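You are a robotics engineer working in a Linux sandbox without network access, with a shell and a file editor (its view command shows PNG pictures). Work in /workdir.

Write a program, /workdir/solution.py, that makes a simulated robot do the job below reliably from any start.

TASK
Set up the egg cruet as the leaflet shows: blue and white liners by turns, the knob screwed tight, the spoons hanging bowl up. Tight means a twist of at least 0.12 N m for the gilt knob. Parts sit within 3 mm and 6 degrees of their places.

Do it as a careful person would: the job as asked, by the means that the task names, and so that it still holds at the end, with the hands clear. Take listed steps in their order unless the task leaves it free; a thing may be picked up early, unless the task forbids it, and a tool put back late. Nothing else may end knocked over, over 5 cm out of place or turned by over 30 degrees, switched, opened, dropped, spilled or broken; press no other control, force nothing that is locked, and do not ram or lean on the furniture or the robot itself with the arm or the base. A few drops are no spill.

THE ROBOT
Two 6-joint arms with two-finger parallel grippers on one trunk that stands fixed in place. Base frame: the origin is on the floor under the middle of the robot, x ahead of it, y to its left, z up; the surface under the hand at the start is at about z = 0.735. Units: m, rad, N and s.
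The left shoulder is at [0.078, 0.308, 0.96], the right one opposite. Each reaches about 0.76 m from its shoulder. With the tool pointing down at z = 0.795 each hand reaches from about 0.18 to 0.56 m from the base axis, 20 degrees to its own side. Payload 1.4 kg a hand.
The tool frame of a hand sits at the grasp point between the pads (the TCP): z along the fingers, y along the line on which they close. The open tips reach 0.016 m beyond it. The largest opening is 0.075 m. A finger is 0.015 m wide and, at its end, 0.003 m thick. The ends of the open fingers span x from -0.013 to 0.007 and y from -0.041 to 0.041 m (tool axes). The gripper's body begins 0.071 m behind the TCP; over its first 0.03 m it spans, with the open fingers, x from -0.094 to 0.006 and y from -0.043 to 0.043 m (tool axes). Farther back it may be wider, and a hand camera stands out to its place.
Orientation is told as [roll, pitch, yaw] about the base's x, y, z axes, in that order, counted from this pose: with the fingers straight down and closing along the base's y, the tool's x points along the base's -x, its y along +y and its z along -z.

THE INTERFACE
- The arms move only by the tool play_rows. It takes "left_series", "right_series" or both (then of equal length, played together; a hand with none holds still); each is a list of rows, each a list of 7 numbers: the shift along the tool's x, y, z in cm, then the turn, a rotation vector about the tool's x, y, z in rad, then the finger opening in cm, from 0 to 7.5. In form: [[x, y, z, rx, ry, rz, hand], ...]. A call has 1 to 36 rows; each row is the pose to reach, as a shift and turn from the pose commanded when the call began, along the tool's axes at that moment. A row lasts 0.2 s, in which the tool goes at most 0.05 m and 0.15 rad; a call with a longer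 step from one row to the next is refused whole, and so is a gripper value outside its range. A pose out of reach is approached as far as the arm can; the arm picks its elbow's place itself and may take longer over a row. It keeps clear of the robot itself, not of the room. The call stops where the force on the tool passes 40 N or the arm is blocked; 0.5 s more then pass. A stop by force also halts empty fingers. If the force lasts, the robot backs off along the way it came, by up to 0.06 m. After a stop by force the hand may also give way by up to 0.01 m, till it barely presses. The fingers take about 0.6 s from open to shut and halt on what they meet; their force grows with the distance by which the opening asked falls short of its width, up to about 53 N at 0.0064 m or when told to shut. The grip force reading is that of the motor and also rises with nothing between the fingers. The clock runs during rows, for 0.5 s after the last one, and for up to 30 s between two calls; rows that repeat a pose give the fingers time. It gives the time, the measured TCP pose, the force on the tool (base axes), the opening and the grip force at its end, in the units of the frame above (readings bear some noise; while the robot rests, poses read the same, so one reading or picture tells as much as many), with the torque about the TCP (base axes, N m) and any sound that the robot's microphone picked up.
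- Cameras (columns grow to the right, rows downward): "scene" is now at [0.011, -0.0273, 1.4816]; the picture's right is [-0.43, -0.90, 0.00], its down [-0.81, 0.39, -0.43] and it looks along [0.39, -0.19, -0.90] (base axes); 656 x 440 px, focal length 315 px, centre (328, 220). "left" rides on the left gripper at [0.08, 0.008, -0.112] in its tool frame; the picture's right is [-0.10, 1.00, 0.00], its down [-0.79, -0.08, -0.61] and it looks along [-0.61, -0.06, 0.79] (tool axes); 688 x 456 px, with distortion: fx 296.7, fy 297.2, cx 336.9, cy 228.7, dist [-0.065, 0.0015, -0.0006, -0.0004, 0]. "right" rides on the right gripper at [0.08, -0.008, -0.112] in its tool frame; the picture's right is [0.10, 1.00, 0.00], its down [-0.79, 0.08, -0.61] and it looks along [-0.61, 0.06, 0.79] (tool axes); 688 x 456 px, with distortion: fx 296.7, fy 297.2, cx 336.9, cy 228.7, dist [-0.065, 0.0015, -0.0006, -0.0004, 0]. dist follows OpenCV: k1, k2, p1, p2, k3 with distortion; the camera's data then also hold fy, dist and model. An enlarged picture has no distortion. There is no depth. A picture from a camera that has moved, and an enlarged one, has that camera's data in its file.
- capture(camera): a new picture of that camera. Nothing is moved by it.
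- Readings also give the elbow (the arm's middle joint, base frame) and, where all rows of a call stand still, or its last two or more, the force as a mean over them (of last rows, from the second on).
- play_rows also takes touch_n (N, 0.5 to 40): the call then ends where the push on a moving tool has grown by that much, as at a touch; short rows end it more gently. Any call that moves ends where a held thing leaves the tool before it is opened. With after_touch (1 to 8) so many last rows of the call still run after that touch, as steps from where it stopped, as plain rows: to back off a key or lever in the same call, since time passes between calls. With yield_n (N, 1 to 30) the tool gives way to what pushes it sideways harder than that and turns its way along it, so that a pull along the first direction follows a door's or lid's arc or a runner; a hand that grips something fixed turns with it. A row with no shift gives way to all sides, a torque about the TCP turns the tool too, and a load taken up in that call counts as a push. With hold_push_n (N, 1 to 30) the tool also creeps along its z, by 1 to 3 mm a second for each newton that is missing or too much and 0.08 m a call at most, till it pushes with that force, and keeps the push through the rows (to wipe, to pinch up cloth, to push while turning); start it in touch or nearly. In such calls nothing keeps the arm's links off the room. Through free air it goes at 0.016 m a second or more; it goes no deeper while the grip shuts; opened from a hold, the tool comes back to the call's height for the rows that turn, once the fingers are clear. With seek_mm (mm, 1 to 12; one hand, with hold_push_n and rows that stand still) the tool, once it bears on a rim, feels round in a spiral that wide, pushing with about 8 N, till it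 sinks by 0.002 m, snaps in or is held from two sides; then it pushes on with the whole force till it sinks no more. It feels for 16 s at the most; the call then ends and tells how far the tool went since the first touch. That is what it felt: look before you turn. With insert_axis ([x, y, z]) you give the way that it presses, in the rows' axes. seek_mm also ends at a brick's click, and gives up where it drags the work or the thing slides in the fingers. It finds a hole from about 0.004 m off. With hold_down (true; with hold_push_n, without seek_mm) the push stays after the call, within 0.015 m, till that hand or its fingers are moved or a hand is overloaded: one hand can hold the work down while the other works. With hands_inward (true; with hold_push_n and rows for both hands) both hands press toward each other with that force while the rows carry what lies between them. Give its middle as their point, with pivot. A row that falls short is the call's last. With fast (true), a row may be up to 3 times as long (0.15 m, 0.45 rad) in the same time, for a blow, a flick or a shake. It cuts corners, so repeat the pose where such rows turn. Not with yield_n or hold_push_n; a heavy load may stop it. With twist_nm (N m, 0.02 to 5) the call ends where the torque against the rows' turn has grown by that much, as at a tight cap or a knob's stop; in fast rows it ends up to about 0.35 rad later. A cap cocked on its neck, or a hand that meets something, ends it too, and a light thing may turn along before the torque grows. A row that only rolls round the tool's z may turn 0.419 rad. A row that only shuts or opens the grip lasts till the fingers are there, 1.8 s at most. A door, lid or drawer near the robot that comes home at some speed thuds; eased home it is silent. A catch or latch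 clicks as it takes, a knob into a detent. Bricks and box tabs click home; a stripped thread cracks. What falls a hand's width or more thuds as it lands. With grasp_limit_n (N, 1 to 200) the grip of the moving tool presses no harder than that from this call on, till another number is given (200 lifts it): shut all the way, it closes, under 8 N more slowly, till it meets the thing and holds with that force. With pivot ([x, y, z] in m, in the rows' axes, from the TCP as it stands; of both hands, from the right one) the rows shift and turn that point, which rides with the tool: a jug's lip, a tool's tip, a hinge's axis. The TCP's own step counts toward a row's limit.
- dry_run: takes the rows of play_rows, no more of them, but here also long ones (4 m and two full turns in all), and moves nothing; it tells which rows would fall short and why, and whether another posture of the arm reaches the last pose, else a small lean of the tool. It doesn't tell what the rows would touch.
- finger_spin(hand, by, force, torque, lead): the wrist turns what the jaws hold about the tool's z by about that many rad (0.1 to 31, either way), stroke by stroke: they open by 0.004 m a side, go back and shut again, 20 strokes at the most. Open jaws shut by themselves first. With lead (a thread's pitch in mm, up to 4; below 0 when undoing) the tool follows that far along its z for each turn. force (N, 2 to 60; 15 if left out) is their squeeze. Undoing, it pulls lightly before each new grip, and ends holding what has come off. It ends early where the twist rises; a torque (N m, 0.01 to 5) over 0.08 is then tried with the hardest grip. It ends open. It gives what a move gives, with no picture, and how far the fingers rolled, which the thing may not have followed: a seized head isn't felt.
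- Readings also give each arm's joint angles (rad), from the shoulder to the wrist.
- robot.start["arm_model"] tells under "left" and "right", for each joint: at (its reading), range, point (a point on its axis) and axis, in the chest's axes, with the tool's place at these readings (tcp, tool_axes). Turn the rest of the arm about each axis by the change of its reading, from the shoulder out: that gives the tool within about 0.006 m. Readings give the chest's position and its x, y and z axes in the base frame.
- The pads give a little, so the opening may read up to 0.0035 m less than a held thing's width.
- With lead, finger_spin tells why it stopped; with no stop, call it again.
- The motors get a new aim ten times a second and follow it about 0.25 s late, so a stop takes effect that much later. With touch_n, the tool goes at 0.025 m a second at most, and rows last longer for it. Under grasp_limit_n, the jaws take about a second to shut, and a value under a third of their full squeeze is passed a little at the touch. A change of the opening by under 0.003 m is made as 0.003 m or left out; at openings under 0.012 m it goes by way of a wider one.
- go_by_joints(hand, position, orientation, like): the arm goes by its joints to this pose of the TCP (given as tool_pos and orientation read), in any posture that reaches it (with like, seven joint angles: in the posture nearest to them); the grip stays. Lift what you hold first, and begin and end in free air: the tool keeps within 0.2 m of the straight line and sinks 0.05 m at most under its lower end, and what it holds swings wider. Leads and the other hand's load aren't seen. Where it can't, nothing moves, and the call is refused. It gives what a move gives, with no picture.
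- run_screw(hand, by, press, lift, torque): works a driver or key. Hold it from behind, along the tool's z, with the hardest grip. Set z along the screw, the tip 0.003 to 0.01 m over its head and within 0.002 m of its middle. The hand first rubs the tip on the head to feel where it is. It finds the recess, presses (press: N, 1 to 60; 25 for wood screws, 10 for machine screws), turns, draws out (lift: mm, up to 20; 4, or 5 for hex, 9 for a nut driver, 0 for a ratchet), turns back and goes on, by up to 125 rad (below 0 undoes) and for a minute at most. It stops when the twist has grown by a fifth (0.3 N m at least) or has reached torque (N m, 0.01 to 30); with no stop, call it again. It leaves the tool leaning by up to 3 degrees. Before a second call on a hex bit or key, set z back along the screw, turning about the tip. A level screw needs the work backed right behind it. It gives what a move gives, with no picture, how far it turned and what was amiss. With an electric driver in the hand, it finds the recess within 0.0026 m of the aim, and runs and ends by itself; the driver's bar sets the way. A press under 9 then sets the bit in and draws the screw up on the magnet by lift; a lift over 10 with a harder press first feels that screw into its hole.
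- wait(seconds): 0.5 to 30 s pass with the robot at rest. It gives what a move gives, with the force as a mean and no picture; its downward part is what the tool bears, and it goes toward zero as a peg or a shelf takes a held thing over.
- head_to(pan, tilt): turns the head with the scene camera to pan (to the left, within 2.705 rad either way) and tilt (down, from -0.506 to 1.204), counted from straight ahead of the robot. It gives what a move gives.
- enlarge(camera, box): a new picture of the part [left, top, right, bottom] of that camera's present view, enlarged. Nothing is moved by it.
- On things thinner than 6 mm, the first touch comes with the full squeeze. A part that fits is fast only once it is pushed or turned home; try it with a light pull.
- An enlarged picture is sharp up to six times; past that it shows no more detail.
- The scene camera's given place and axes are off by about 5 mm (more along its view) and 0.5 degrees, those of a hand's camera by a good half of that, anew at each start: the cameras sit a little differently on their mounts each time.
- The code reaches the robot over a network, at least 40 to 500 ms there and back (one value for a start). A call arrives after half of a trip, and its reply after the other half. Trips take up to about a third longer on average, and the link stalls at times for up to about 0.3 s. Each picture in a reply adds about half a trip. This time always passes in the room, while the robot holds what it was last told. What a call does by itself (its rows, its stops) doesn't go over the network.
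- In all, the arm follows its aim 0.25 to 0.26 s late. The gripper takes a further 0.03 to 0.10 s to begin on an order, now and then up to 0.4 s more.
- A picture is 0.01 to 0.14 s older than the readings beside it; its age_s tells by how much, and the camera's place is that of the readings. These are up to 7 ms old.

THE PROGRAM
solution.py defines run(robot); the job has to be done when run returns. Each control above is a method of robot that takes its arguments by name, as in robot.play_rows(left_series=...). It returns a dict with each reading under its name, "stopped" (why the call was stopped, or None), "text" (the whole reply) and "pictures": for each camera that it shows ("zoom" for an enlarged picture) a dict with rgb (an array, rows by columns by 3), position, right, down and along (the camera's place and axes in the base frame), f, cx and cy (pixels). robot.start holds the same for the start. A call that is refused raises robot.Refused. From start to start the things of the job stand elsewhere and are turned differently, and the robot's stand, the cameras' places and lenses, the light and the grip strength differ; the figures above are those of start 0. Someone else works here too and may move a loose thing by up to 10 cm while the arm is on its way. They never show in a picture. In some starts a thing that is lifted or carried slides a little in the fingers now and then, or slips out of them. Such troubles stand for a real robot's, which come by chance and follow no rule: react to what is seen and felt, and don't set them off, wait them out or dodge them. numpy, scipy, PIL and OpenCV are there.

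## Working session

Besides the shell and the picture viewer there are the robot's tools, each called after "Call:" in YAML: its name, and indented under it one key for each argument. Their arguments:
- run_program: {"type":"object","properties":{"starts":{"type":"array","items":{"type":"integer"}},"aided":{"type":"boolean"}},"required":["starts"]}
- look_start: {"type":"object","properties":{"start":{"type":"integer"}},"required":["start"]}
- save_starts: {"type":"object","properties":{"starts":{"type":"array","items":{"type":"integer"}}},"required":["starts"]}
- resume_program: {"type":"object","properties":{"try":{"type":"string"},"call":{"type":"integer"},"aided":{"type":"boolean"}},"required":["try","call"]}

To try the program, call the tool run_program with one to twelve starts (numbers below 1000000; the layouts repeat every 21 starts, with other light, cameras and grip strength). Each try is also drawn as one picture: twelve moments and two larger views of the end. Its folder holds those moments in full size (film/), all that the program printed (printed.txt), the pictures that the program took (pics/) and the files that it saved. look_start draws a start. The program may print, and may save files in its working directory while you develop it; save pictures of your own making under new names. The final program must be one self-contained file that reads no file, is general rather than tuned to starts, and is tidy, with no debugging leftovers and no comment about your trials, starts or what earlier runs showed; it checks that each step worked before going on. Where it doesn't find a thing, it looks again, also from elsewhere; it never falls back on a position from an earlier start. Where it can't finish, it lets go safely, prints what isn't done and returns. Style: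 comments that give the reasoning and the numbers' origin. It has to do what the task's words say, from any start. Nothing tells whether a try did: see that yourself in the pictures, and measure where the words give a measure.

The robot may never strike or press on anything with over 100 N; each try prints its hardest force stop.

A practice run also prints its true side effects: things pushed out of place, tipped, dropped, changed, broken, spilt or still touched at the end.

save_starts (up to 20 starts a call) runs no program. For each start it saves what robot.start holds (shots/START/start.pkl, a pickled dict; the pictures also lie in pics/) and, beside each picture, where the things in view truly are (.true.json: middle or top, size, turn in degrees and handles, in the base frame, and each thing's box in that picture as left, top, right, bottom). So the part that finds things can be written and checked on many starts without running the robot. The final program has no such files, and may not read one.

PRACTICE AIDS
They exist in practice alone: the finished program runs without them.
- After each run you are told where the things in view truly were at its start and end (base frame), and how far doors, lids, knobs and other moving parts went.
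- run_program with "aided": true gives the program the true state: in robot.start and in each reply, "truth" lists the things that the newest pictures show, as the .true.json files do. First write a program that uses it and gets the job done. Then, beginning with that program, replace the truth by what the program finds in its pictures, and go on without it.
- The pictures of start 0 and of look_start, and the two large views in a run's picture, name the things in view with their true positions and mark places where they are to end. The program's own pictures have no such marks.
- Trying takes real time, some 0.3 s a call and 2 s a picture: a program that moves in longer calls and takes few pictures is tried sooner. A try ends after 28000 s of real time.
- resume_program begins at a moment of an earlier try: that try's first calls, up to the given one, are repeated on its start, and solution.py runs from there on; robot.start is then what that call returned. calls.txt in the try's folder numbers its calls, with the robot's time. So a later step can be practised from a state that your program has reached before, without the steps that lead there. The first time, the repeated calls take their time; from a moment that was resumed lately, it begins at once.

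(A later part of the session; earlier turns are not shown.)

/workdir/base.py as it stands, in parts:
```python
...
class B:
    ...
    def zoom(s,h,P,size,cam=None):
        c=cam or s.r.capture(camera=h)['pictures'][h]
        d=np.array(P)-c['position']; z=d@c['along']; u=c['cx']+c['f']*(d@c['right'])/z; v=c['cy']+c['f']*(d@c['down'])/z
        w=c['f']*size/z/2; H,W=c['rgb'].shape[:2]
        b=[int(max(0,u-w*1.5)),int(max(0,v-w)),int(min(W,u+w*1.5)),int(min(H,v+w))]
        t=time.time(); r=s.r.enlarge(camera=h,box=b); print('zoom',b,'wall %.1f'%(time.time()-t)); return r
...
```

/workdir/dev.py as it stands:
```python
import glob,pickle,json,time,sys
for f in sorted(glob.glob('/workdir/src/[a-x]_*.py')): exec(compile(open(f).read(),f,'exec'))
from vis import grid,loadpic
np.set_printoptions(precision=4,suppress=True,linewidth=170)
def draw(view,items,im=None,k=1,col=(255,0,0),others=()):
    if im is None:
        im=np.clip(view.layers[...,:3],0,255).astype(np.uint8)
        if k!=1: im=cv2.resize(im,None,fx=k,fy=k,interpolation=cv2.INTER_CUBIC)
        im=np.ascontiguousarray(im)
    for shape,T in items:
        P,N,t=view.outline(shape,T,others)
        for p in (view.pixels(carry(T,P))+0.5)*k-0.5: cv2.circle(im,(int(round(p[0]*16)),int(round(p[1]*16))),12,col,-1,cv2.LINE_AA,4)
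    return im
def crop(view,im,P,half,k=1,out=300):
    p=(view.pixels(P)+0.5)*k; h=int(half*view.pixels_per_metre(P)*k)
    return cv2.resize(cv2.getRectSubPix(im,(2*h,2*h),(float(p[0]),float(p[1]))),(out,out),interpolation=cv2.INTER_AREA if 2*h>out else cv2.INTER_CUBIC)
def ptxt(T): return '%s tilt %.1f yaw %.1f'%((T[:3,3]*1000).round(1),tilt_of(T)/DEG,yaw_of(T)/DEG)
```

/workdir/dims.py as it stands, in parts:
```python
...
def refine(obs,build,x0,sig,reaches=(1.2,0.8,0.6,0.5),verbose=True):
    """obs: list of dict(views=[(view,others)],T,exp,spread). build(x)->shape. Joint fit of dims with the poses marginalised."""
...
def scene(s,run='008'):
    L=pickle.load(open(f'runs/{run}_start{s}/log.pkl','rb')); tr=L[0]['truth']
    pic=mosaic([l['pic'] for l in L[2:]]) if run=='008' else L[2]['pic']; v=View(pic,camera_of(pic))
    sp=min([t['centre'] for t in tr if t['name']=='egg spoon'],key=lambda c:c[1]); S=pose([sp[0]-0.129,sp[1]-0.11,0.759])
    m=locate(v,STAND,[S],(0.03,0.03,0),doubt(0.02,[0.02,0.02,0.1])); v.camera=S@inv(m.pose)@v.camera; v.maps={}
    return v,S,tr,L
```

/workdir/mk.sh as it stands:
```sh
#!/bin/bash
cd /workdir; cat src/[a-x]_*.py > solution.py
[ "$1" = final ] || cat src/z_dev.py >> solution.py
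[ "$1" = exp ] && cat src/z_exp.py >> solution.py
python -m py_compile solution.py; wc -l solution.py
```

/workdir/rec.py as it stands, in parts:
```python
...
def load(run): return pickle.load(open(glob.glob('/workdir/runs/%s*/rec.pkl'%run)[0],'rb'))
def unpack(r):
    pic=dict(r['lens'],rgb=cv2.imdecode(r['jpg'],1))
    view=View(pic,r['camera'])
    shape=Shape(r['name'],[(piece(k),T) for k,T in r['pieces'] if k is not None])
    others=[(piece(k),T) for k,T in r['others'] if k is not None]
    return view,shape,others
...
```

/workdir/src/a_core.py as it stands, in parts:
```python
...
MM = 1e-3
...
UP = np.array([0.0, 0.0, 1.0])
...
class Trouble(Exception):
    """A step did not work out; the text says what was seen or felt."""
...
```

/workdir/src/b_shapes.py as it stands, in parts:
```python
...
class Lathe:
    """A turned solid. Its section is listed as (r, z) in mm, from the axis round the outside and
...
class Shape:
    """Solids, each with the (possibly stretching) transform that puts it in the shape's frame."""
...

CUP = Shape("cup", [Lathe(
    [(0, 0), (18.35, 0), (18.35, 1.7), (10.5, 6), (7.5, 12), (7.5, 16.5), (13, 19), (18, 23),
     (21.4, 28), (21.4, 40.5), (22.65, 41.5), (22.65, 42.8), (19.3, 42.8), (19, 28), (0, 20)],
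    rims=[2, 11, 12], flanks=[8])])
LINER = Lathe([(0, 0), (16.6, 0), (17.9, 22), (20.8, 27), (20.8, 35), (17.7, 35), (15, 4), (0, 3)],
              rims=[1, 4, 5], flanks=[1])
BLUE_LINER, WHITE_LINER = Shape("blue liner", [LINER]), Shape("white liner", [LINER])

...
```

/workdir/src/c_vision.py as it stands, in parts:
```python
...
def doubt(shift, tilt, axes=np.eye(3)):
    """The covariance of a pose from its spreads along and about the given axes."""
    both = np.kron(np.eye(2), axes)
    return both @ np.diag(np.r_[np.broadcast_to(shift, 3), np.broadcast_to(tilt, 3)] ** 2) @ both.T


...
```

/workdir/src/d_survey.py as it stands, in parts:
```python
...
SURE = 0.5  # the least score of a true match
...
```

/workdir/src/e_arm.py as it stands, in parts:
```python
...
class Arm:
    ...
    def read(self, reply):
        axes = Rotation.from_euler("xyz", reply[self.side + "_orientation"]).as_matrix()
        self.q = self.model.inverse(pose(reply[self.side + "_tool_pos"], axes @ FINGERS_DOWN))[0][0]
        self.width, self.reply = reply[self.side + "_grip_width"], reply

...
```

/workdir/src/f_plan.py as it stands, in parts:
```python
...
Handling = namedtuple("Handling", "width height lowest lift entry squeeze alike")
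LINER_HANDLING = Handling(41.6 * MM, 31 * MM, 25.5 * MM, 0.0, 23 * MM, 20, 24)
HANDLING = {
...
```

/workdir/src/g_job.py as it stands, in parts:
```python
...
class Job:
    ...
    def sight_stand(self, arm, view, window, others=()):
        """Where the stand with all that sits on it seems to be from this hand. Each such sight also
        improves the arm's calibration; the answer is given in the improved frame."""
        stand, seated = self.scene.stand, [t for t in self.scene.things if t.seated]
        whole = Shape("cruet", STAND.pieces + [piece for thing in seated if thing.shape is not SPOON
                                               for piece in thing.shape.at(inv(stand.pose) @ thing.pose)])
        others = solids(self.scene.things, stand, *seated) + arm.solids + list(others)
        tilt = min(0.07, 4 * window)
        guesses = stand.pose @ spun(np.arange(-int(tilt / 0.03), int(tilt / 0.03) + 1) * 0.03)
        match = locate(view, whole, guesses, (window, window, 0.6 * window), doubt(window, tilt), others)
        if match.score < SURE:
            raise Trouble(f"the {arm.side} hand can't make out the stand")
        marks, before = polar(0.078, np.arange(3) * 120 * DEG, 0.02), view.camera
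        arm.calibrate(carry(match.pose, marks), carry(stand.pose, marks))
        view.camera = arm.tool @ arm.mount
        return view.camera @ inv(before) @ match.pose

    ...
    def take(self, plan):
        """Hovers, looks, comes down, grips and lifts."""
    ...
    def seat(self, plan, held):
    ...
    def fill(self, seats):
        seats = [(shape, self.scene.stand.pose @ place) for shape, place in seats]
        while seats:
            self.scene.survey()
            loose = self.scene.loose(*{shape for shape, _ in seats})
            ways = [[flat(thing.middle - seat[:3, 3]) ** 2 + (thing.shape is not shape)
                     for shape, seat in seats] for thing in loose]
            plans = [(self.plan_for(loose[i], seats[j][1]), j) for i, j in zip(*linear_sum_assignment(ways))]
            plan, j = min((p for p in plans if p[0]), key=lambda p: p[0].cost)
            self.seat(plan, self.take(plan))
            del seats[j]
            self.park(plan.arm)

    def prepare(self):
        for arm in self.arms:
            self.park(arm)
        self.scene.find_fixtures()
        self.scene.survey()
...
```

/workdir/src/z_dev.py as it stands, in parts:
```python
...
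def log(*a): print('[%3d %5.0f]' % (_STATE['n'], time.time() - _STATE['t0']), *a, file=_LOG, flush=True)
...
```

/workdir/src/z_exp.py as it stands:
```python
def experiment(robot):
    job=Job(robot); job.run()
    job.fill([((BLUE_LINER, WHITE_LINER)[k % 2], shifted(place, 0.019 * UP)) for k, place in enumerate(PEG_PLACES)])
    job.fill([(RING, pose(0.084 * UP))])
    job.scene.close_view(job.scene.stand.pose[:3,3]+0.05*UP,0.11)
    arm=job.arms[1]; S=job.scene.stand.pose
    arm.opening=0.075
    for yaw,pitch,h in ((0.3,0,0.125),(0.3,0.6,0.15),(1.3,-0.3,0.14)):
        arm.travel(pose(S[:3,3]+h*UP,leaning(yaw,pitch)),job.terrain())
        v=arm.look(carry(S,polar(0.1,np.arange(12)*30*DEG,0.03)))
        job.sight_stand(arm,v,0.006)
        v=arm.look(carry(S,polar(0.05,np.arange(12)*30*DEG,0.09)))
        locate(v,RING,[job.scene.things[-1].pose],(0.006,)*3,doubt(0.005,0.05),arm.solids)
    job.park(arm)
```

```bash
cd /workdir && sed -n '/TAKE .* liner/,$p' runs/015_start4/log.txt | grep -v '^ \+\(File\|[a-z~^]\)' | cut -c1-190 | grep -v 'travel\|SURVEY' | head -64
```

```text
[158   188] TAKE white liner right cost 0.07 [ 510.6 -354.8  746.8] t0.6 y0 pitch 5 -> [ 489.5 -244.7  784.1] t0.0 y15
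[160   191]   #66 white liner 0.54 [-1.6  2.   0.4] [ 0.2  0.8 -0. ]
[161   192]   glide r err [ 0.1 -1.3  0.2] [ 0.2 -0.3 -0.1] F [0.0, -0.4, 0.6] w 54.4 
[162   192]   glide r err [-0.6 -0.4 -1. ] [-0.1  0.6 -0. ] F [-3.3, -0.7, 0.5] w 54.4 
[163   193]   jaws w 39.8 f 16.4 F [0.0, -0.9, 1.9]
[164   195]   glide r err [-1.7 -0.3 -9.5] [ 0.   1.1 -0. ] F [1.0, -0.3, -1.1] w 39.8 
[166   198]   #67 cruet 0.70 [ 0.7  0.3 -0.2] [-0.1 -0.3  0.2]
[166   198]   #68 white liner 0.53 [-1.  -0.   4.3] [ 0.7 -1.8 -0. ]
[167   199]   glide r err [-1.3 -0.4 -1.3] [ 0.1  0.3 -0.2] F [-6.1, -1.1, -0.4] w 39.8 
[168   200]   #69 cruet 0.67 [-0.2  0.6 -0. ] [-0.1 -0.1  0.2]
[168   200]   #70 white liner 0.54 [ 0.9  0.  -2.3] [-0.1  0.7 -0. ]
[169   202]   glide r err [ 0.9 -0.3 -1.9] [0.  0.4 0.1] F [2.3, 0.3, -0.2] w 39.8 
[170   203]   glide r err [ 0.1 -0.3  6.2] [-0.1 -0.4 -0.1] F [1.4, 0.6, 2.1] w 39.8 
[171   204]   jaws w 53.7 f 0.1 F [1.6, 0.2, 0.6]
[172   205]   glide r err [-2.  -0.2 -1.3] [-0.3  0.1 -0.1] F [-0.4, 0.2, -0.6] w 53.7 
[172   205] SEATED 0.004666439006180578
[176   210] TAKE white liner right cost 0.10 [ 427.5 -543.2  745.6] t0.7 y0 pitch 15 -> [ 354.4 -243.7  784.1] t0.0 y60
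[178   212]   #71 white liner 0.51 [-1.2  0.7  3.5] [ 0.1  0.4 -0. ]
[179   213]   glide r err [-2.1  1.3 -3.6] [ 0.1  0.1 -0.1] F [-0.7, 1.2, 0.4] w 56.8 
[180   214]   glide r err [0.8 0.1 0.3] [-0.   0.3 -0. ] F [-0.6, 0.0, 0.7] w 56.8 
[181   215]   jaws w 39.4 f 17.6 F [3.4, -3.5, 0.1]
[182   216]   glide r err [-0.   1.1 -7.6] [0.2 0.8 0.1] F [-3.3, 1.4, -1.8] w 39.4 
[184   220]   #72 cruet 0.56 [ 0.2  1.3 -0.1] [ 0.3 -0.   0.3]
[184   220]   #73 white liner 0.40 [-1.5 -0.4  2.1] [ 1.2 -0.7 -0.3]
[185   221]   glide r err [-1.   1.  -3.1] [-0.   0.5  0. ] F [-0.7, -0.1, -0.6] w 39.4 
[186   222]   #74 cruet 0.53 [ 1.1  1.4 -0. ] [ 0.4 -0.4  0.4]
[186   222]   #75 white liner 0.42 [-1.4 -1.2  3.4] [-0.3 -2.   0.4]
[187   223]   glide r err [-1.7 -0.2  0.6] [-0.1 -0.2  0.1] F [-0.8, -0.6, 0.2] w 39.4 
[188   226]    TEXT play_rows ["stopped in row 6 (right hand): the force on the tool changed by as much as was asked; the commanded pose now lies on the row's line, as far along as the tool 
[188   226]   glide r err [-1.9 -1.3 11.2] [-0.   0.2  0.2] F [-1.8, 0.3, 0.7] w 39.4 stopped in row 6 (right hand): the force on the tool changed by as much as was asked; the commanded pose
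[189   227]   jaws w 53.7 f 0.1 F [-2.1, -0.2, -0.6]
[190   227]   glide r err [ 0.8  1.4 -2.1] [0.  0.4 0. ] F [-1.1, 0.0, -1.9] w 53.7 
[190   227] SEATED 0.009743365184564645
[194   232] TAKE blue liner right cost 0.13 [464.7 -13.5 746.8] t0.3 y-0 pitch 15 -> [ 355.  -165.7  784.1] t0.0 y-90
[196   236]   #76 blue liner 0.51 [-2.9  4.3  1.4] [0.4 0.4 0. ]
[197   237]   glide r err [-0.  -1.1 -0.2] [-0.1 -0.1  0.2] F [-0.5, -0.2, 0.1] w 56.4 
[198   237]   glide r err [-0.   0.8  0.4] [ 0.1 -0.   0.3] F [-0.1, -1.0, 0.9] w 56.4 
[199   239]   jaws w 39.4 f 16.6 F [-1.1, -1.1, 1.0]
[200   240]   glide r err [-2.2 -1.1 -7.1] [-0.6  0.8  0. ] F [-5.7, -3.2, -0.9] w 39.4 
[202   244]   #77 cruet 0.55 [ 1.4 -0.1 -1.2] [-0.   0.   0.1]
[202   244]   #78 blue liner 0.53 [-1.3  0.3  2.2] [-0.  -0.5 -0. ]
[203   245]   glide r err [-0.3 -0.6 -1.6] [ 0.2  0.  -0.3] F [2.3, 1.5, -0.5] w 39.4 
[204   246]   #79 cruet 0.52 [ 1.  -0.7 -0.6] [ 0.4  0.3 -0.1]
[204   246]   #80 blue liner 0.49 [ 0.5 -0.  -0.9] [-0.1  0.4  0. ]
[205   247]   glide r err [-0.1 -0.3 -0.2] [-0.2  0.4 -0.1] F [0.4, 0.7, 1.1] w 39.4 
[206   249]   glide r err [0.7 1.3 4.6] [-0.1 -0.1 -0.1] F [0.5, 0.5, 6.7] w 39.4 
[207   250]   jaws w 53.4 f 0.0 F [-0.4, 0.0, 1.8]
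[208   251]   glide r err [-2.3  0.  -4.4] [-0.3  0.2 -0. ] F [0.4, 0.2, -1.1] w 53.4 
[208   251] SEATED 0.0031401858327902987
[212   255] TAKE blue liner right cost 0.13 [ 488.3 -479.1  745.6] t0.5 y0 pitch 10 -> [ 421.7 -283.2  784.1] t0.0 y-30
[214   258]   #81 blue liner 0.50 [-1.9  0.7  2.7] [ 0.2  0.3 -0. ]
[215   258]   glide r err [-1.3  1.5 -1.1] [0.1 0.  0.1] F [1.1, -1.1, 0.3] w 56.4 
[216   259]   glide r err [ 0.7 -0.9  1.5] [0.1 0.  0.1] F [0.7, 0.2, 1.0] w 56.4 
[217   261]   jaws w 39.4 f 16.7 F [0.2, 0.1, 0.9]
[218   262]   glide r err [-2.5  1.3 -6.9] [0.3 0.9 0. ] F [0.8, 0.0, -0.6] w 39.4 
[220   265]   #82 cruet 0.48 [ 0.3 -0.3 -1.1] [-0.4  0.1  0. ]
[220   265] Traceback (most recent call last):
<run_path>.Trouble: the right hand can't make out the stand

[220   265] END
```

```bash
cd /workdir && grep TEXT runs/015_start4/log.txt | head -2; python rec.py 015_start4 71 75 81 82
```

```text
[151   181]    TEXT play_rows ["stopped in row 3 (left hand): the force on the tool changed by as much as was asked; the commanded pose now lies on the row's line, as far along as the tool got"]
[188   226]    TEXT play_rows ["stopped in row 6 (right hand): the force on the tool changed by as much as was asked; the commanded pose now lies on the row's line, as far along as the tool got"]
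```

View /workdir/pics/r.png

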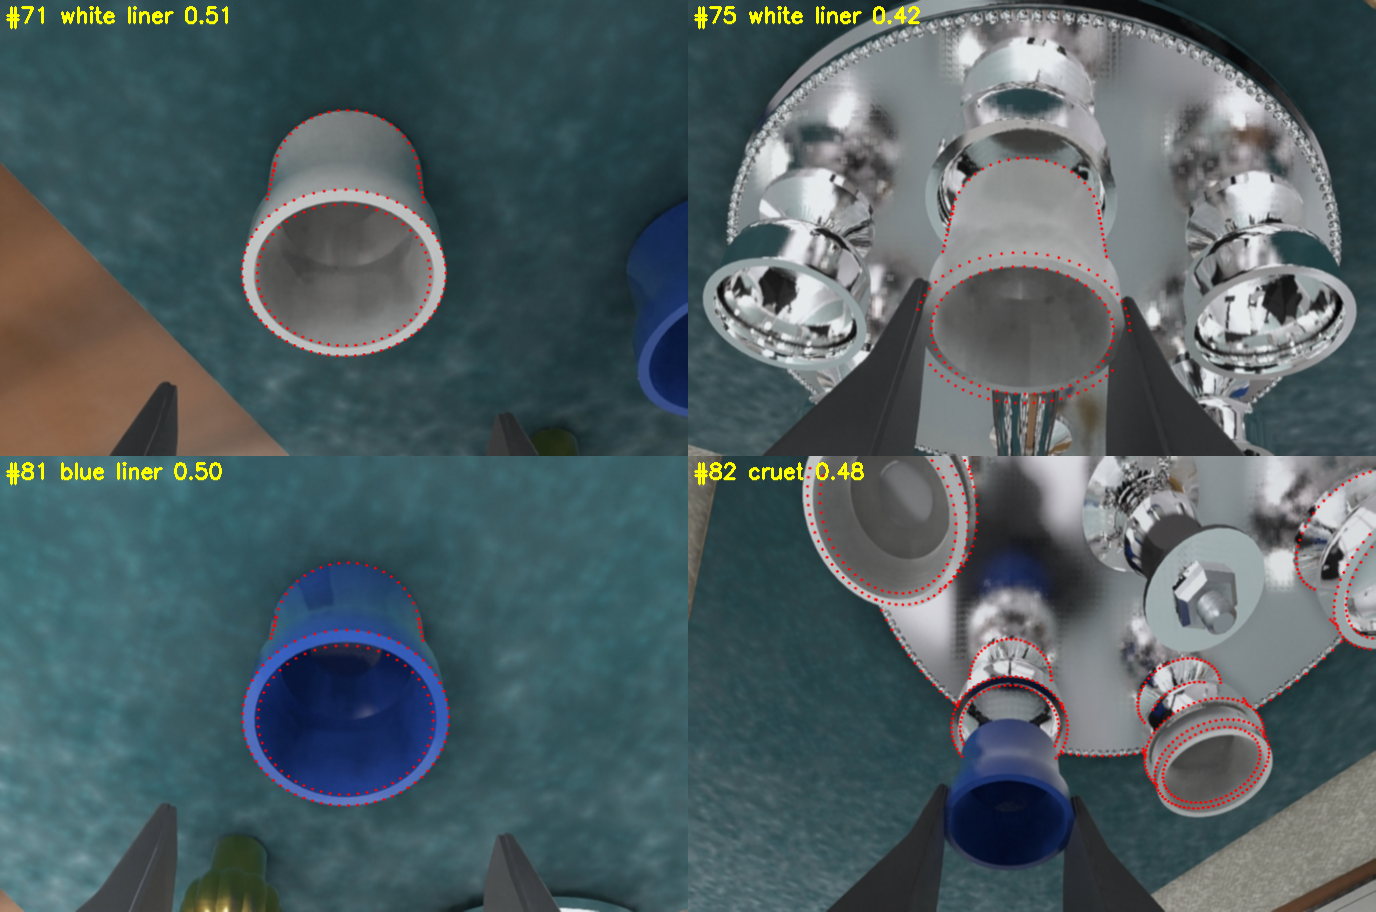

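```bash
cd /workdir && cat dims.py; python - <<'EOF'
import json,glob
t=json.load(open(glob.glob('/workdir/shots/4/pics/*scene.true.json')[0]))
seen=set()
for x in t['things']:
    if x['name'] not in seen: seen.add(x['name']); print({k:v for k,v in x.items() if k!='box'})
print([k for k in t if k!='things'])
EOF
```

```text
from dev import *
def refine(obs,build,x0,sig,reaches=(1.2,0.8,0.6,0.5),verbose=True):
    """obs: list of dict(views=[(view,others)],T,exp,spread). build(x)->shape. Joint fit of dims with the poses marginalised."""
    x=np.array(x0,float); sig=np.array(sig,float)
    for reach in reaches:
        shape=build(x); H=np.diag(1/sig**2); g=(np.array(x0)-x)/sig**2; sc=[]
        shapes=[build(x+np.eye(len(x))[i]*0.02) for i in range(len(x))]
        for o in obs:
            m=fit(o['views'],shape,o['T'],reach*MM,o['exp'],o['spread']); o['T']=T=m.pose; sc.append(m.score); o['score']=m.score
            A=np.zeros((6+len(x),)*2); b=np.zeros(6+len(x)); A[:6,:6]=inv(o['spread']); b[:6]=inv(o['spread'])@difference(o['exp'],T)
            for v,others in o['views']:
                P,N,t=v.outline(shape,T,others)
                if len(P)<8: continue
                W=carry(T,P); px=v.pixels(W); w=max(1.5,reach*MM*v.pixels_per_metre(T[:3,3])); gap,st=v.nearest_edges(px,N,t,w)
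                J=[np.sum((v.pixels(carry(nudged(T,np.eye(6)[i]*1e-5),P))-px)*N,1)/1e-5 for i in range(6)]
                for s2 in shapes:
                    Q=np.vstack([carry(pl,so.edges(carry(inv(T@pl),v.camera[:3,3]),2*MM)[0]) for so,pl in s2.pieces])
                    d=np.linalg.norm(P[:,None]-Q[None],axis=2); k=d.argmin(1); ok=d.min(1)<0.1*MM
                    J.append(ok*np.sum((v.pixels(carry(T,Q[k]))-px)*N,1)/0.02)
                J=np.array(J).T; tr=0.25*st**2/(st**2+0.06**2)/((0.4*w)**2+gap**2)
                A+=J.T@(J*tr[:,None]); b+=J.T@(tr*gap)
            K=A[6:,:6]@inv(A[:6,:6]); H+=A[6:,6:]-K@A[:6,6:]; g+=b[6:]-K@b[:6]
        x=x+np.linalg.solve(H,g)
        if verbose: print('  score %.3f'%np.mean(sc),x.round(2))
    print('  sd',np.sqrt(np.diag(inv(H))).round(2))
    return x
def cup(x): return Shape('cup',[Lathe([(0,0),(x[0],0),(x[0],x[1]),(10.5,6),(7.5,12),(7.5,16.5),(13,19),(18,23),(x[2],28),(x[2],40.5),(x[3],41.5),(x[3],42.8),(x[4],42.8),(19.,28),(0,20)],rims=[2,11,12],flanks=[8])])
def liner(x): return Shape('l',[Lathe([(0,0),(x[0],0),(x[1],21),(x[2],25),(x[3],35),(x[4],35),(16,4),(0,3)],rims=[1,4,5],flanks=[1,3])])
def ring(x):
    hole=Lathe([(0,4),(x[5],4),(x[5],x[1]),(0,x[1])],rims=[2])
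    return Shape('r',[Lathe([(0,0),(x[0],0),(x[0],x[1]),(x[2],x[1]),(x[2],x[3]),(7,x[3]),(7,10),(0,10)],rims=[2,4])]+[(hole,pose(polar(x[4]*MM,k*60*DEG))) for k in range(6)])
def knob(x): return Shape('k',[Lathe([(0,0),(x[0],0),(x[0],x[1]),(x[2],x[3]),(x[2],x[4]),(x[5],x[6]),(0,x[7])],tint=GILT)])
def scene(s,run='008'):
    L=pickle.load(open(f'runs/{run}_start{s}/log.pkl','rb')); tr=L[0]['truth']
    pic=mosaic([l['pic'] for l in L[2:]]) if run=='008' else L[2]['pic']; v=View(pic,camera_of(pic))
    sp=min([t['centre'] for t in tr if t['name']=='egg spoon'],key=lambda c:c[1]); S=pose([sp[0]-0.129,sp[1]-0.11,0.759])
    m=locate(v,STAND,[S],(0.03,0.03,0),doubt(0.02,[0.02,0.02,0.1])); v.camera=S@inv(m.pose)@v.camera; v.maps={}
    return v,S,tr,L
{'name': 'silver egg cup', 'centre': [0.335, -0.033, 0.764], 'size': [0.045, 0.045, 0.043], 'yaw': -90.0, 'tilt': 0, 'foot_top_z': [0.743, 0.786]}
{'name': 'blue china liner', 'centre': [0.459, -0.011, 0.76], 'size': [0.041, 0.041, 0.035], 'yaw': 91.0, 'tilt': 0, 'foot_top_z': [0.743, 0.778]}
{'name': 'white china liner', 'centre': [0.431, 0.092, 0.76], 'size': [0.041, 0.041, 0.035], 'yaw': 55.0, 'tilt': 0, 'foot_top_z': [0.743, 0.778]}
{'name': 'spoon ring', 'centre': [0.629, -0.471, 0.75], 'size': [0.1, 0.1, 0.019], 'yaw': 22.0, 'tilt': 7, 'foot_top_z': [0.733, 0.767]}
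{'name': 'egg spoon', 'centre': [0.549, -0.093, 0.798], 'size': [0.022, 0.012, 0.111], 'yaw': -90.0, 'tilt': 1, 'foot_top_z': [0.743, 0.854]}
['time_s']
```

```bash
cd /workdir && cat > t2.py <<'EOF'
from dims import *
import rec
def observations(runs,names,tags):
    out=[]
    for run in runs:
        for r in rec.load(run):
            if r['hand'] and r['name'] in names and r['tag'] in tags:
                v,sh,ot=rec.unpack(r); out.append(dict(views=[(v,ot)],T=r['pose'],exp=r['pose'],spread=doubt(0.004,0.03)))
    return out
if __name__=='__main__':
    runs=['014_start4','015_start4']
    def liner(x): return Shape('l',[Lathe([(0,0),(x[0],0),(x[1],x[5]),(x[2],x[6]),(x[3],x[7]),(x[4],x[7]),(16,4),(0,3)],rims=[1,4,5],flanks=[1,2,3])])
    o=observations(runs,('white liner','blue liner'),('take','seat')); print(len(o))
    refine(o,liner,[16.6,17.9,20.5,20.6,18.2,20,27,35],[1,1,1,0.02,1,3,3,0.5])
    def cup(x): return Shape('cup',[Lathe([(0,0),(x[0],0),(x[0],x[1]),(10.5,6),(7.5,12),(7.5,16.5),(13,19),(18,23),(x[2],28),(x[2],40.5),(x[3],41.5),(x[3],x[5]),(x[4],x[5]),(19.,28),(0,20)],rims=[2,11,12],flanks=[8])])
    o=observations(runs,('cup',),('take',)); print(len(o))
    refine(o,cup,[18.35,1.7,21.4,22.6,19.3,42.8],[1,1,1,0.02,1,0.2])
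EOF
python t2.py
```

```text
10
  score 0.699 [17.06 18.1  20.34 20.6  18.22 19.45 25.23 34.27]
  score 0.775 [17.18 18.09 20.15 20.61 18.23 19.25 24.18 33.91]
  score 0.805 [17.13 18.   19.99 20.6  18.22 19.32 23.77 33.71]
  score 0.799 [17.21 17.91 19.98 20.61 18.22 19.21 23.45 33.5 ]
  sd [0.07 0.13 0.12 0.02 0.03 0.52 0.48 0.16]
12
  score 0.762 [18.25  1.51 21.5  22.6  19.37 42.82]
  score 0.756 [18.21  1.53 21.58 22.6  19.4  42.82]
  score 0.764 [18.18  1.58 21.63 22.6  19.4  42.82]
  score 0.739 [18.17  1.62 21.64 22.6  19.38 42.82]
  sd [0.06 0.27 0.07 0.02 0.08 0.19]
```

```bash
cd /workdir && python - <<'EOF'
p='src/b_shapes.py'; s=open(p).read()
a=s.index('CUP = Shape'); b=s.index('BLUE_LINER, WHITE_LINER =')
s=s[:a]+'''CUP = Shape("cup", [Lathe(
    [(0, 0), (18.2, 0), (18.2, 1.6), (10.5, 6), (7.5, 12), (7.5, 16.5), (13, 19), (18, 23),
     (21.6, 28), (21.6, 40.5), (22.6, 41.5), (22.6, 42.8), (19.4, 42.8), (19, 28), (0, 24)],
    rims=[2, 11, 12], flanks=[8])])
LINER = Lathe([(0, 0), (17.2, 1.3), (17.9, 20.6), (20, 24.8), (20.6, 34.8), (18.2, 34.8), (16, 4),
               (0, 3)], rims=[1, 4, 5], flanks=[1, 2, 3])
'''+s[b:]
open(p,'w').write(s)
p='src/f_plan.py'; s=open(p).read()
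s=s.replace("Handling(41.6 * MM, 31 * MM, 25.5 * MM, 0.0, 23 * MM, 20, 24)","Handling(41.2 * MM, 30 * MM, 23 * MM, 0.0, 19 * MM, 20, 24)")
open(p,'w').write(s)
p='src/g_job.py'; s=open(p).read()
s=s.replace("        if match.score < SURE:\n            raise Trouble(f\"the {arm.side} hand can't make","        if match.score < 0.35:\n            raise Trouble(f\"the {arm.side} hand can't make")
s=s.replace('''            self.seat(plan, self.take(plan))
            del seats[j]
''','''            try:
                self.seat(plan, self.take(plan))
                del seats[j]
            except Trouble as trouble:
                print(trouble)
                if "where it was" not in str(trouble):
                    raise
''')
open(p,'w').write(s)
p='src/z_exp.py'; s=open(p).read()
s=s.replace('0.019 * UP','0.024 * UP')
open(p,'w').write(s)
EOF
./mk.sh exp
cat > brief.py <<'EOF'
import sys,glob,re
# one line per part from the run logs
for d in sorted(glob.glob('/workdir/runs/%s*'%sys.argv[1])):
    print('==',d.split('/')[-1]); cur=''
    for l in open(d+'/log.txt'):
        m=re.match(r'\[ *(\d+) +(\d+)\] +(.*)',l)
        if not m:
            if 'Error' in l or 'Trouble:' in l: print(cur); cur=''; print('  ',l.strip()[:200])
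            continue
        n,t,x=m.groups()
        if x.startswith('TAKE'):
            if cur: print(cur)
            w=re.match(r'TAKE (.*) (left|right) cost (\S+) .* pitch (\S+)',x); cur='%s %s %s c%s p%s'%(n,w[1],w[2][0],w[3],w[4])
        elif x.startswith('#') and cur: cur+=' '+re.match(r'#\d+ \D*(\S+)',x)[1][1:]
        elif x.startswith('SEATED'): cur+=' short %.1f'%(1000*float(x.split()[1]))
        elif x.startswith('TEXT'): cur+=' !'+('touch' if 'as much as was asked' in x else x[5:150])
        elif x.startswith('SURVEY') and not re.match(r'SURVEY missing \{\} new *$',x): print(cur); cur=''; print('  ',n,x[:200])
        elif x.startswith('NOTE'): cur+=' |'+x[5:160]
        elif x.startswith('END'): print(cur); print('  END',n,'calls',t,'s')
EOF
```

```text
1316 solution.py
```

Call:
run_program:
  starts: [4,3]

```text
start 4: the program ran to its end; ended at 487 s after 291 calls; force stops 0; side effects: none; picture: runs/016_start4/film.png
truly, at the start (base frame, m): silver egg cup middle [0.335, -0.033, 0.764], turned -90.0 degrees; blue china liner middle [0.459, -0.011, 0.76], turned 91.0 degrees; silver egg cup middle [0.424, -0.369, 0.764], turned -65.0 degrees; white china liner middle [0.431, 0.092, 0.76], turned 55.0 degrees; silver egg cup middle [0.357, 0.079, 0.764], turned 155.0 degrees; blue china liner middle [0.486, 0.163, 0.76], turned -5.0 degrees; silver egg cup middle [0.406, -0.461, 0.764], turned 129.0 degrees; white china liner middle [0.507, -0.35, 0.76], turned 147.0 degrees; silver egg cup middle [0.361, 0.168, 0.764], turned -31.0 degrees; blue china liner middle [0.485, -0.473, 0.76], turned 127.0 degrees; silver egg cup middle [0.335, -0.537, 0.764], turned -90.0 degrees; white china liner middle [0.425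, -0.537, 0.76], turned -90.0 degrees; spoon ring middle [0.629, -0.471, 0.75], turned 22.0 degrees; egg spoon middle [0.549, -0.093, 0.798], turned -90.0 degrees; egg spoon middle [0.549, -0.043, 0.798], turned -90.0 degrees; egg spoon middle [0.549, 0.007, 0.798], turned -90.0 degrees
truly, at the end (base frame, m): silver egg cup middle [0.353, -0.164, 0.78], turned -33.0 degrees; blue china liner middle [0.353, -0.165, 0.8], turned 1.0 degrees; silver egg cup middle [0.488, -0.241, 0.78], turned -80.0 degrees; white china liner middle [0.421, -0.125, 0.8], turned 55.0 degrees; silver egg cup middle [0.488, -0.164, 0.78], turned 170.0 degrees; blue china liner middle [0.489, -0.164, 0.8], turned -36.0 degrees; silver egg cup middle [0.421, -0.281, 0.78], turned 130.0 degrees; white china liner middle [0.488, -0.241, 0.8], turned 163.0 degrees; silver egg cup middle [0.421, -0.125, 0.78], turned -61.0 degrees; blue china liner middle [0.422, -0.281, 0.8], turned 157.0 degrees; silver egg cup middle [0.353, -0.243, 0.78], turned -150.0 degrees; white china liner middle [0.353, -0.243, 0.8], turned -29.0 degrees; spoon ring middle [0.42, -0.203, 0.852], turned 30.0 degrees; egg spoon middle [0.549, -0.093, 0.798], turned -90.0 degrees; egg spoon middle [0.549, -0.043, 0.798], turned -90.0 degrees; egg spoon middle [0.549, 0.007, 0.798], turned -90.0 degrees

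start 3: the program ran to its end; ended at 529 s after 299 calls; force stops 0; side effects: none; picture: runs/016_start3/film.png
truly, at the start (base frame, m): silver egg cup middle [0.444, 0.102, 0.764], turned 15.0 degrees; blue china liner middle [0.324, 0.109, 0.76], turned 127.0 degrees; silver egg cup middle [0.548, -0.102, 0.764], turned 166.0 degrees; white china liner middle [0.284, 0.229, 0.76], turned 112.0 degrees; silver egg cup middle [0.577, 0.302, 0.76], turned -148.0 degrees; blue china liner middle [0.426, 0.264, 0.76], turned -15.0 degrees; silver egg cup middle [0.262, -0.201, 0.764], turned -27.0 degrees; white china liner middle [0.369, -0.242, 0.76], turned 139.0 degrees; silver egg cup middle [0.35, 0.337, 0.764], turned 80.0 degrees; blue china liner middle [0.375, -0.305, 0.76], turned -90.0 degrees; silver egg cup middle [0.285, -0.311, 0.764], turned 125.0 degrees; white china liner middle [0.375, -0.387, 0.76], turned -90.0 degrees; spoon ring middle [0.545, -0.219, 0.752], turned -5.0 degrees; egg spoon middle [0.499, 0.057, 0.798], turned -90.0 degrees; egg spoon middle [0.499, 0.107, 0.798], turned -90.0 degrees; egg spoon middle [0.499, 0.157, 0.798], turned -90.0 degrees
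truly, at the end (base frame, m): silver egg cup middle [0.303, -0.014, 0.78], turned -45.0 degrees; blue china liner middle [0.303, -0.014, 0.8], turned 158.0 degrees; silver egg cup middle [0.438, -0.092, 0.78], turned 151.0 degrees; white china liner middle [0.37, 0.024, 0.8], turned 172.0 degrees; silver egg cup middle [0.438, -0.013, 0.78], turned -178.0 degrees; blue china liner middle [0.438, -0.014, 0.8], turned -89.0 degrees; silver egg cup middle [0.303, -0.092, 0.78], turned 78.0 degrees; white china liner middle [0.304, -0.092, 0.8], turned 94.0 degrees; silver egg cup middle [0.371, 0.025, 0.78], turned 110.0 degrees; blue china liner middle [0.37, -0.13, 0.8], turned -100.0 degrees; silver egg cup middle [0.37, -0.13, 0.78], turned 80.0 degrees; white china liner middle [0.438, -0.091, 0.8], turned -44.0 degrees; spoon ring middle [0.37, -0.053, 0.852], turned 30.0 degrees; egg spoon middle [0.499, 0.057, 0.798], turned -90.0 degrees; egg spoon middle [0.499, 0.107, 0.798], turned -90.0 degrees; egg spoon middle [0.499, 0.157, 0.798], turned -90.0 degrees
the blue liner is not where it was
```

```bash
cd /workdir && python brief.py 016
```

```text
== 016_start3

   28 SURVEY missing {} new cup[572.8 299.5 742.4] t15.9 y0; knob[ 527.7 -348.7  755.8] t91.0 y68
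49 cup r c0.08 p0 .66 .83 .69 .80 .69 short 0.5
67 cup l c0.09 p5 .73 .91 .61 .93 .58 short 1.3
85 cup r c0.12 p10 .73 .74 .65 .73 .71 short -0.6
104 cup r c0.15 p15 .68 .68 .58 .70 .59 short 2.5
122 cup l c0.32 p30 .72 .48 .76 .52 .69 short 0.7
140 cup l c0.46 p35 .72 .60 .65 .57 .60 short 0.2
158 white liner r c0.06 p0 .93 .71 .72 .73 .71 short 0.0
176 blue liner l c0.09 p10 .86 .61 .72 .59 .76 short -1.4
194 white liner l c0.11 p0 .91 .66 .70 .67 .68 short 0.3
212 white liner r c0.14 p10 .87 .64 .68 .65 .72 short 0.1
230 blue liner r c0.12 p15 .10
   237 SURVEY missing {} new blue liner[ 402.9 -238.6  742.2] t0.3 y0
237 blue liner r c0.10 p0 .86 .66 .79 .65 .77 !touch short 1.0
255 blue liner l c0.22 p25 .89 .63 .74 .62 .69 short -0.4
273 ring r c0.10 p10 .75 .62 .79 .63 .76 short 1.0 .61 .86 .67 .69 .63 .75
  END 299 calls 412 s
== 016_start4

   26 SURVEY missing {} new knob[ 537.1 -534.5  746.4] t3.9 y0
47 cup r c0.05 p0 .72 .78 .71 .79 .74 short 1.6
65 cup r c0.07 p0 .74 .86 .77 .85 .73 short 0.4
83 cup r c0.10 p15 .72 .70 .77 .72 .77 short 1.0
101 cup r c0.12 p0 .73 .70 .79 .72 .75 short 0.6
119 cup r c0.17 p10 .70 .70 .75 .70 .72 short 0.2
137 cup l c0.24 p30 .70 .62 .77 .58 .74 short -0.3
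156 white liner r c0.05 p5 .91 .73 .72 .72 .70 short 0.8
174 white liner r c0.08 p5 .93 .60 .71 .55 .73 short -1.2
192 blue liner r c0.12 p15 .90 .65 .81 .60 .83 short -0.1
210 blue liner r c0.13 p15 .93 .55 .81 .49 .80 short -1.7
228 white liner r c0.13 p20 .90 .74 .84 .77 .79 short -0.3
246 blue liner l c0.38 p45 .87 .68 .82 .65 .78 !touch short 17.8
265 ring r c0.21 p35 .55 .58 .85 .60 .83 !touch short 1.9 .60 .87 .60 .72 .64 .79
  END 291 calls 393 s
```

```bash
cd /workdir && python - <<'EOF'
import glob,cv2,numpy as np
fs=sorted(glob.glob('runs/016_start4/pics/*zoom.png'))[-7:]
ims=[cv2.resize(cv2.imread(f),(688,456)) for f in (fs[0],fs[2],fs[4],fs[6])]
cv2.imwrite('pics/r.png',np.vstack([np.hstack(ims[:2]),np.hstack(ims[2:])]))
EOF
sed -n '/^\[246/,/^\[262/p' runs/016_start4/log.txt | cut -c1-130
```

```text
[246   329] SURVEY missing {} new 
[246   329] TAKE blue liner left cost 0.38 [493.8 161.5 745.6] t0.2 y-0 pitch 45 -> [ 490.3 -166.9  788.8] t0.0 y-30
[247   331]   travel l err [3.3 0.2 2.1] [-0.6 -0.6  0.4] F [-0.7, -0.3, 2.1] w 54.7 
[248   332]   #88 blue liner 0.87 [-7.5  0.5  1.1] [0.3 0.7 0. ]
[249   333]   glide l err [-1.7 -0.8 -0.6] [ 0.1 -0.  -0.2] F [0.5, 0.7, 0.1] w 54.7 
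[250   334]   glide l err [ 0.1  0.3 -0.5] [0.1 0.1 0. ] F [-1.0, 0.2, 1.0] w 54.7 
[251   335]   jaws w 39.4 f 16.1 F [0.6, 0.3, 0.4]
[252   337]   glide l err [-2.3  0.1 -6.6] [ 0.2  0.9 -0.1] F [-0.2, 0.2, -1.6] w 39.4 
[253   340]   travel l err [-0.7  0.2 -1.7] [0.5 0.5 0.1] F [-3.0, 3.4, 0.9] w 39.4 
[254   342]   #89 cruet 0.68 [0.9 0.  0.2] [ 0.1  0.3 -0.1]
[254   342]   #90 blue liner 0.82 [-0.3  0.2 -0.3] [0.  0.1 0. ]
[255   344]   glide l err [-2.   1.8 -4. ] [0.2 0.2 0.2] F [-2.5, 2.1, 0.5] w 39.4 
[256   345]   #91 cruet 0.65 [1.2 0.3 0.1] [0.  0.3 0.1]
[256   345]   #92 blue liner 0.78 [0.2 0.1 0. ] [ 0.  -0.2 -0.1]
[257   346]   glide l err [-2.1  1.2  1.1] [ 0.3  0.  -0.1] F [-0.8, 0.2, 0.2] w 39.4 
[258   347]    TEXT play_rows ["stopped in row 3 (left hand): the force on the tool changed by as much as was asked; the commanded
[258   347]   glide l err [-0.7  0.3 19.3] [ 0.2 -0.  -0.2] F [0.3, -0.4, -0.7] w 39.4 stopped in row 3 (left hand): the force on 
[259   348]   jaws w 53.4 f 0.0 F [0.0, 0.3, 0.0]
[260   348]   glide l err [ 0.3 -0.6 -0.4] [-0.3 -0.2 -0.1] F [4.4, -4.0, -1.1] w 53.4 
[260   348] SEATED 0.017773538428481506
[262   352]   travel l err [ 5.3 -0.9 -4. ] [-0.5 -0.4 -0.6] F [1.3, 0.6, 0.7] w 53.4 
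```

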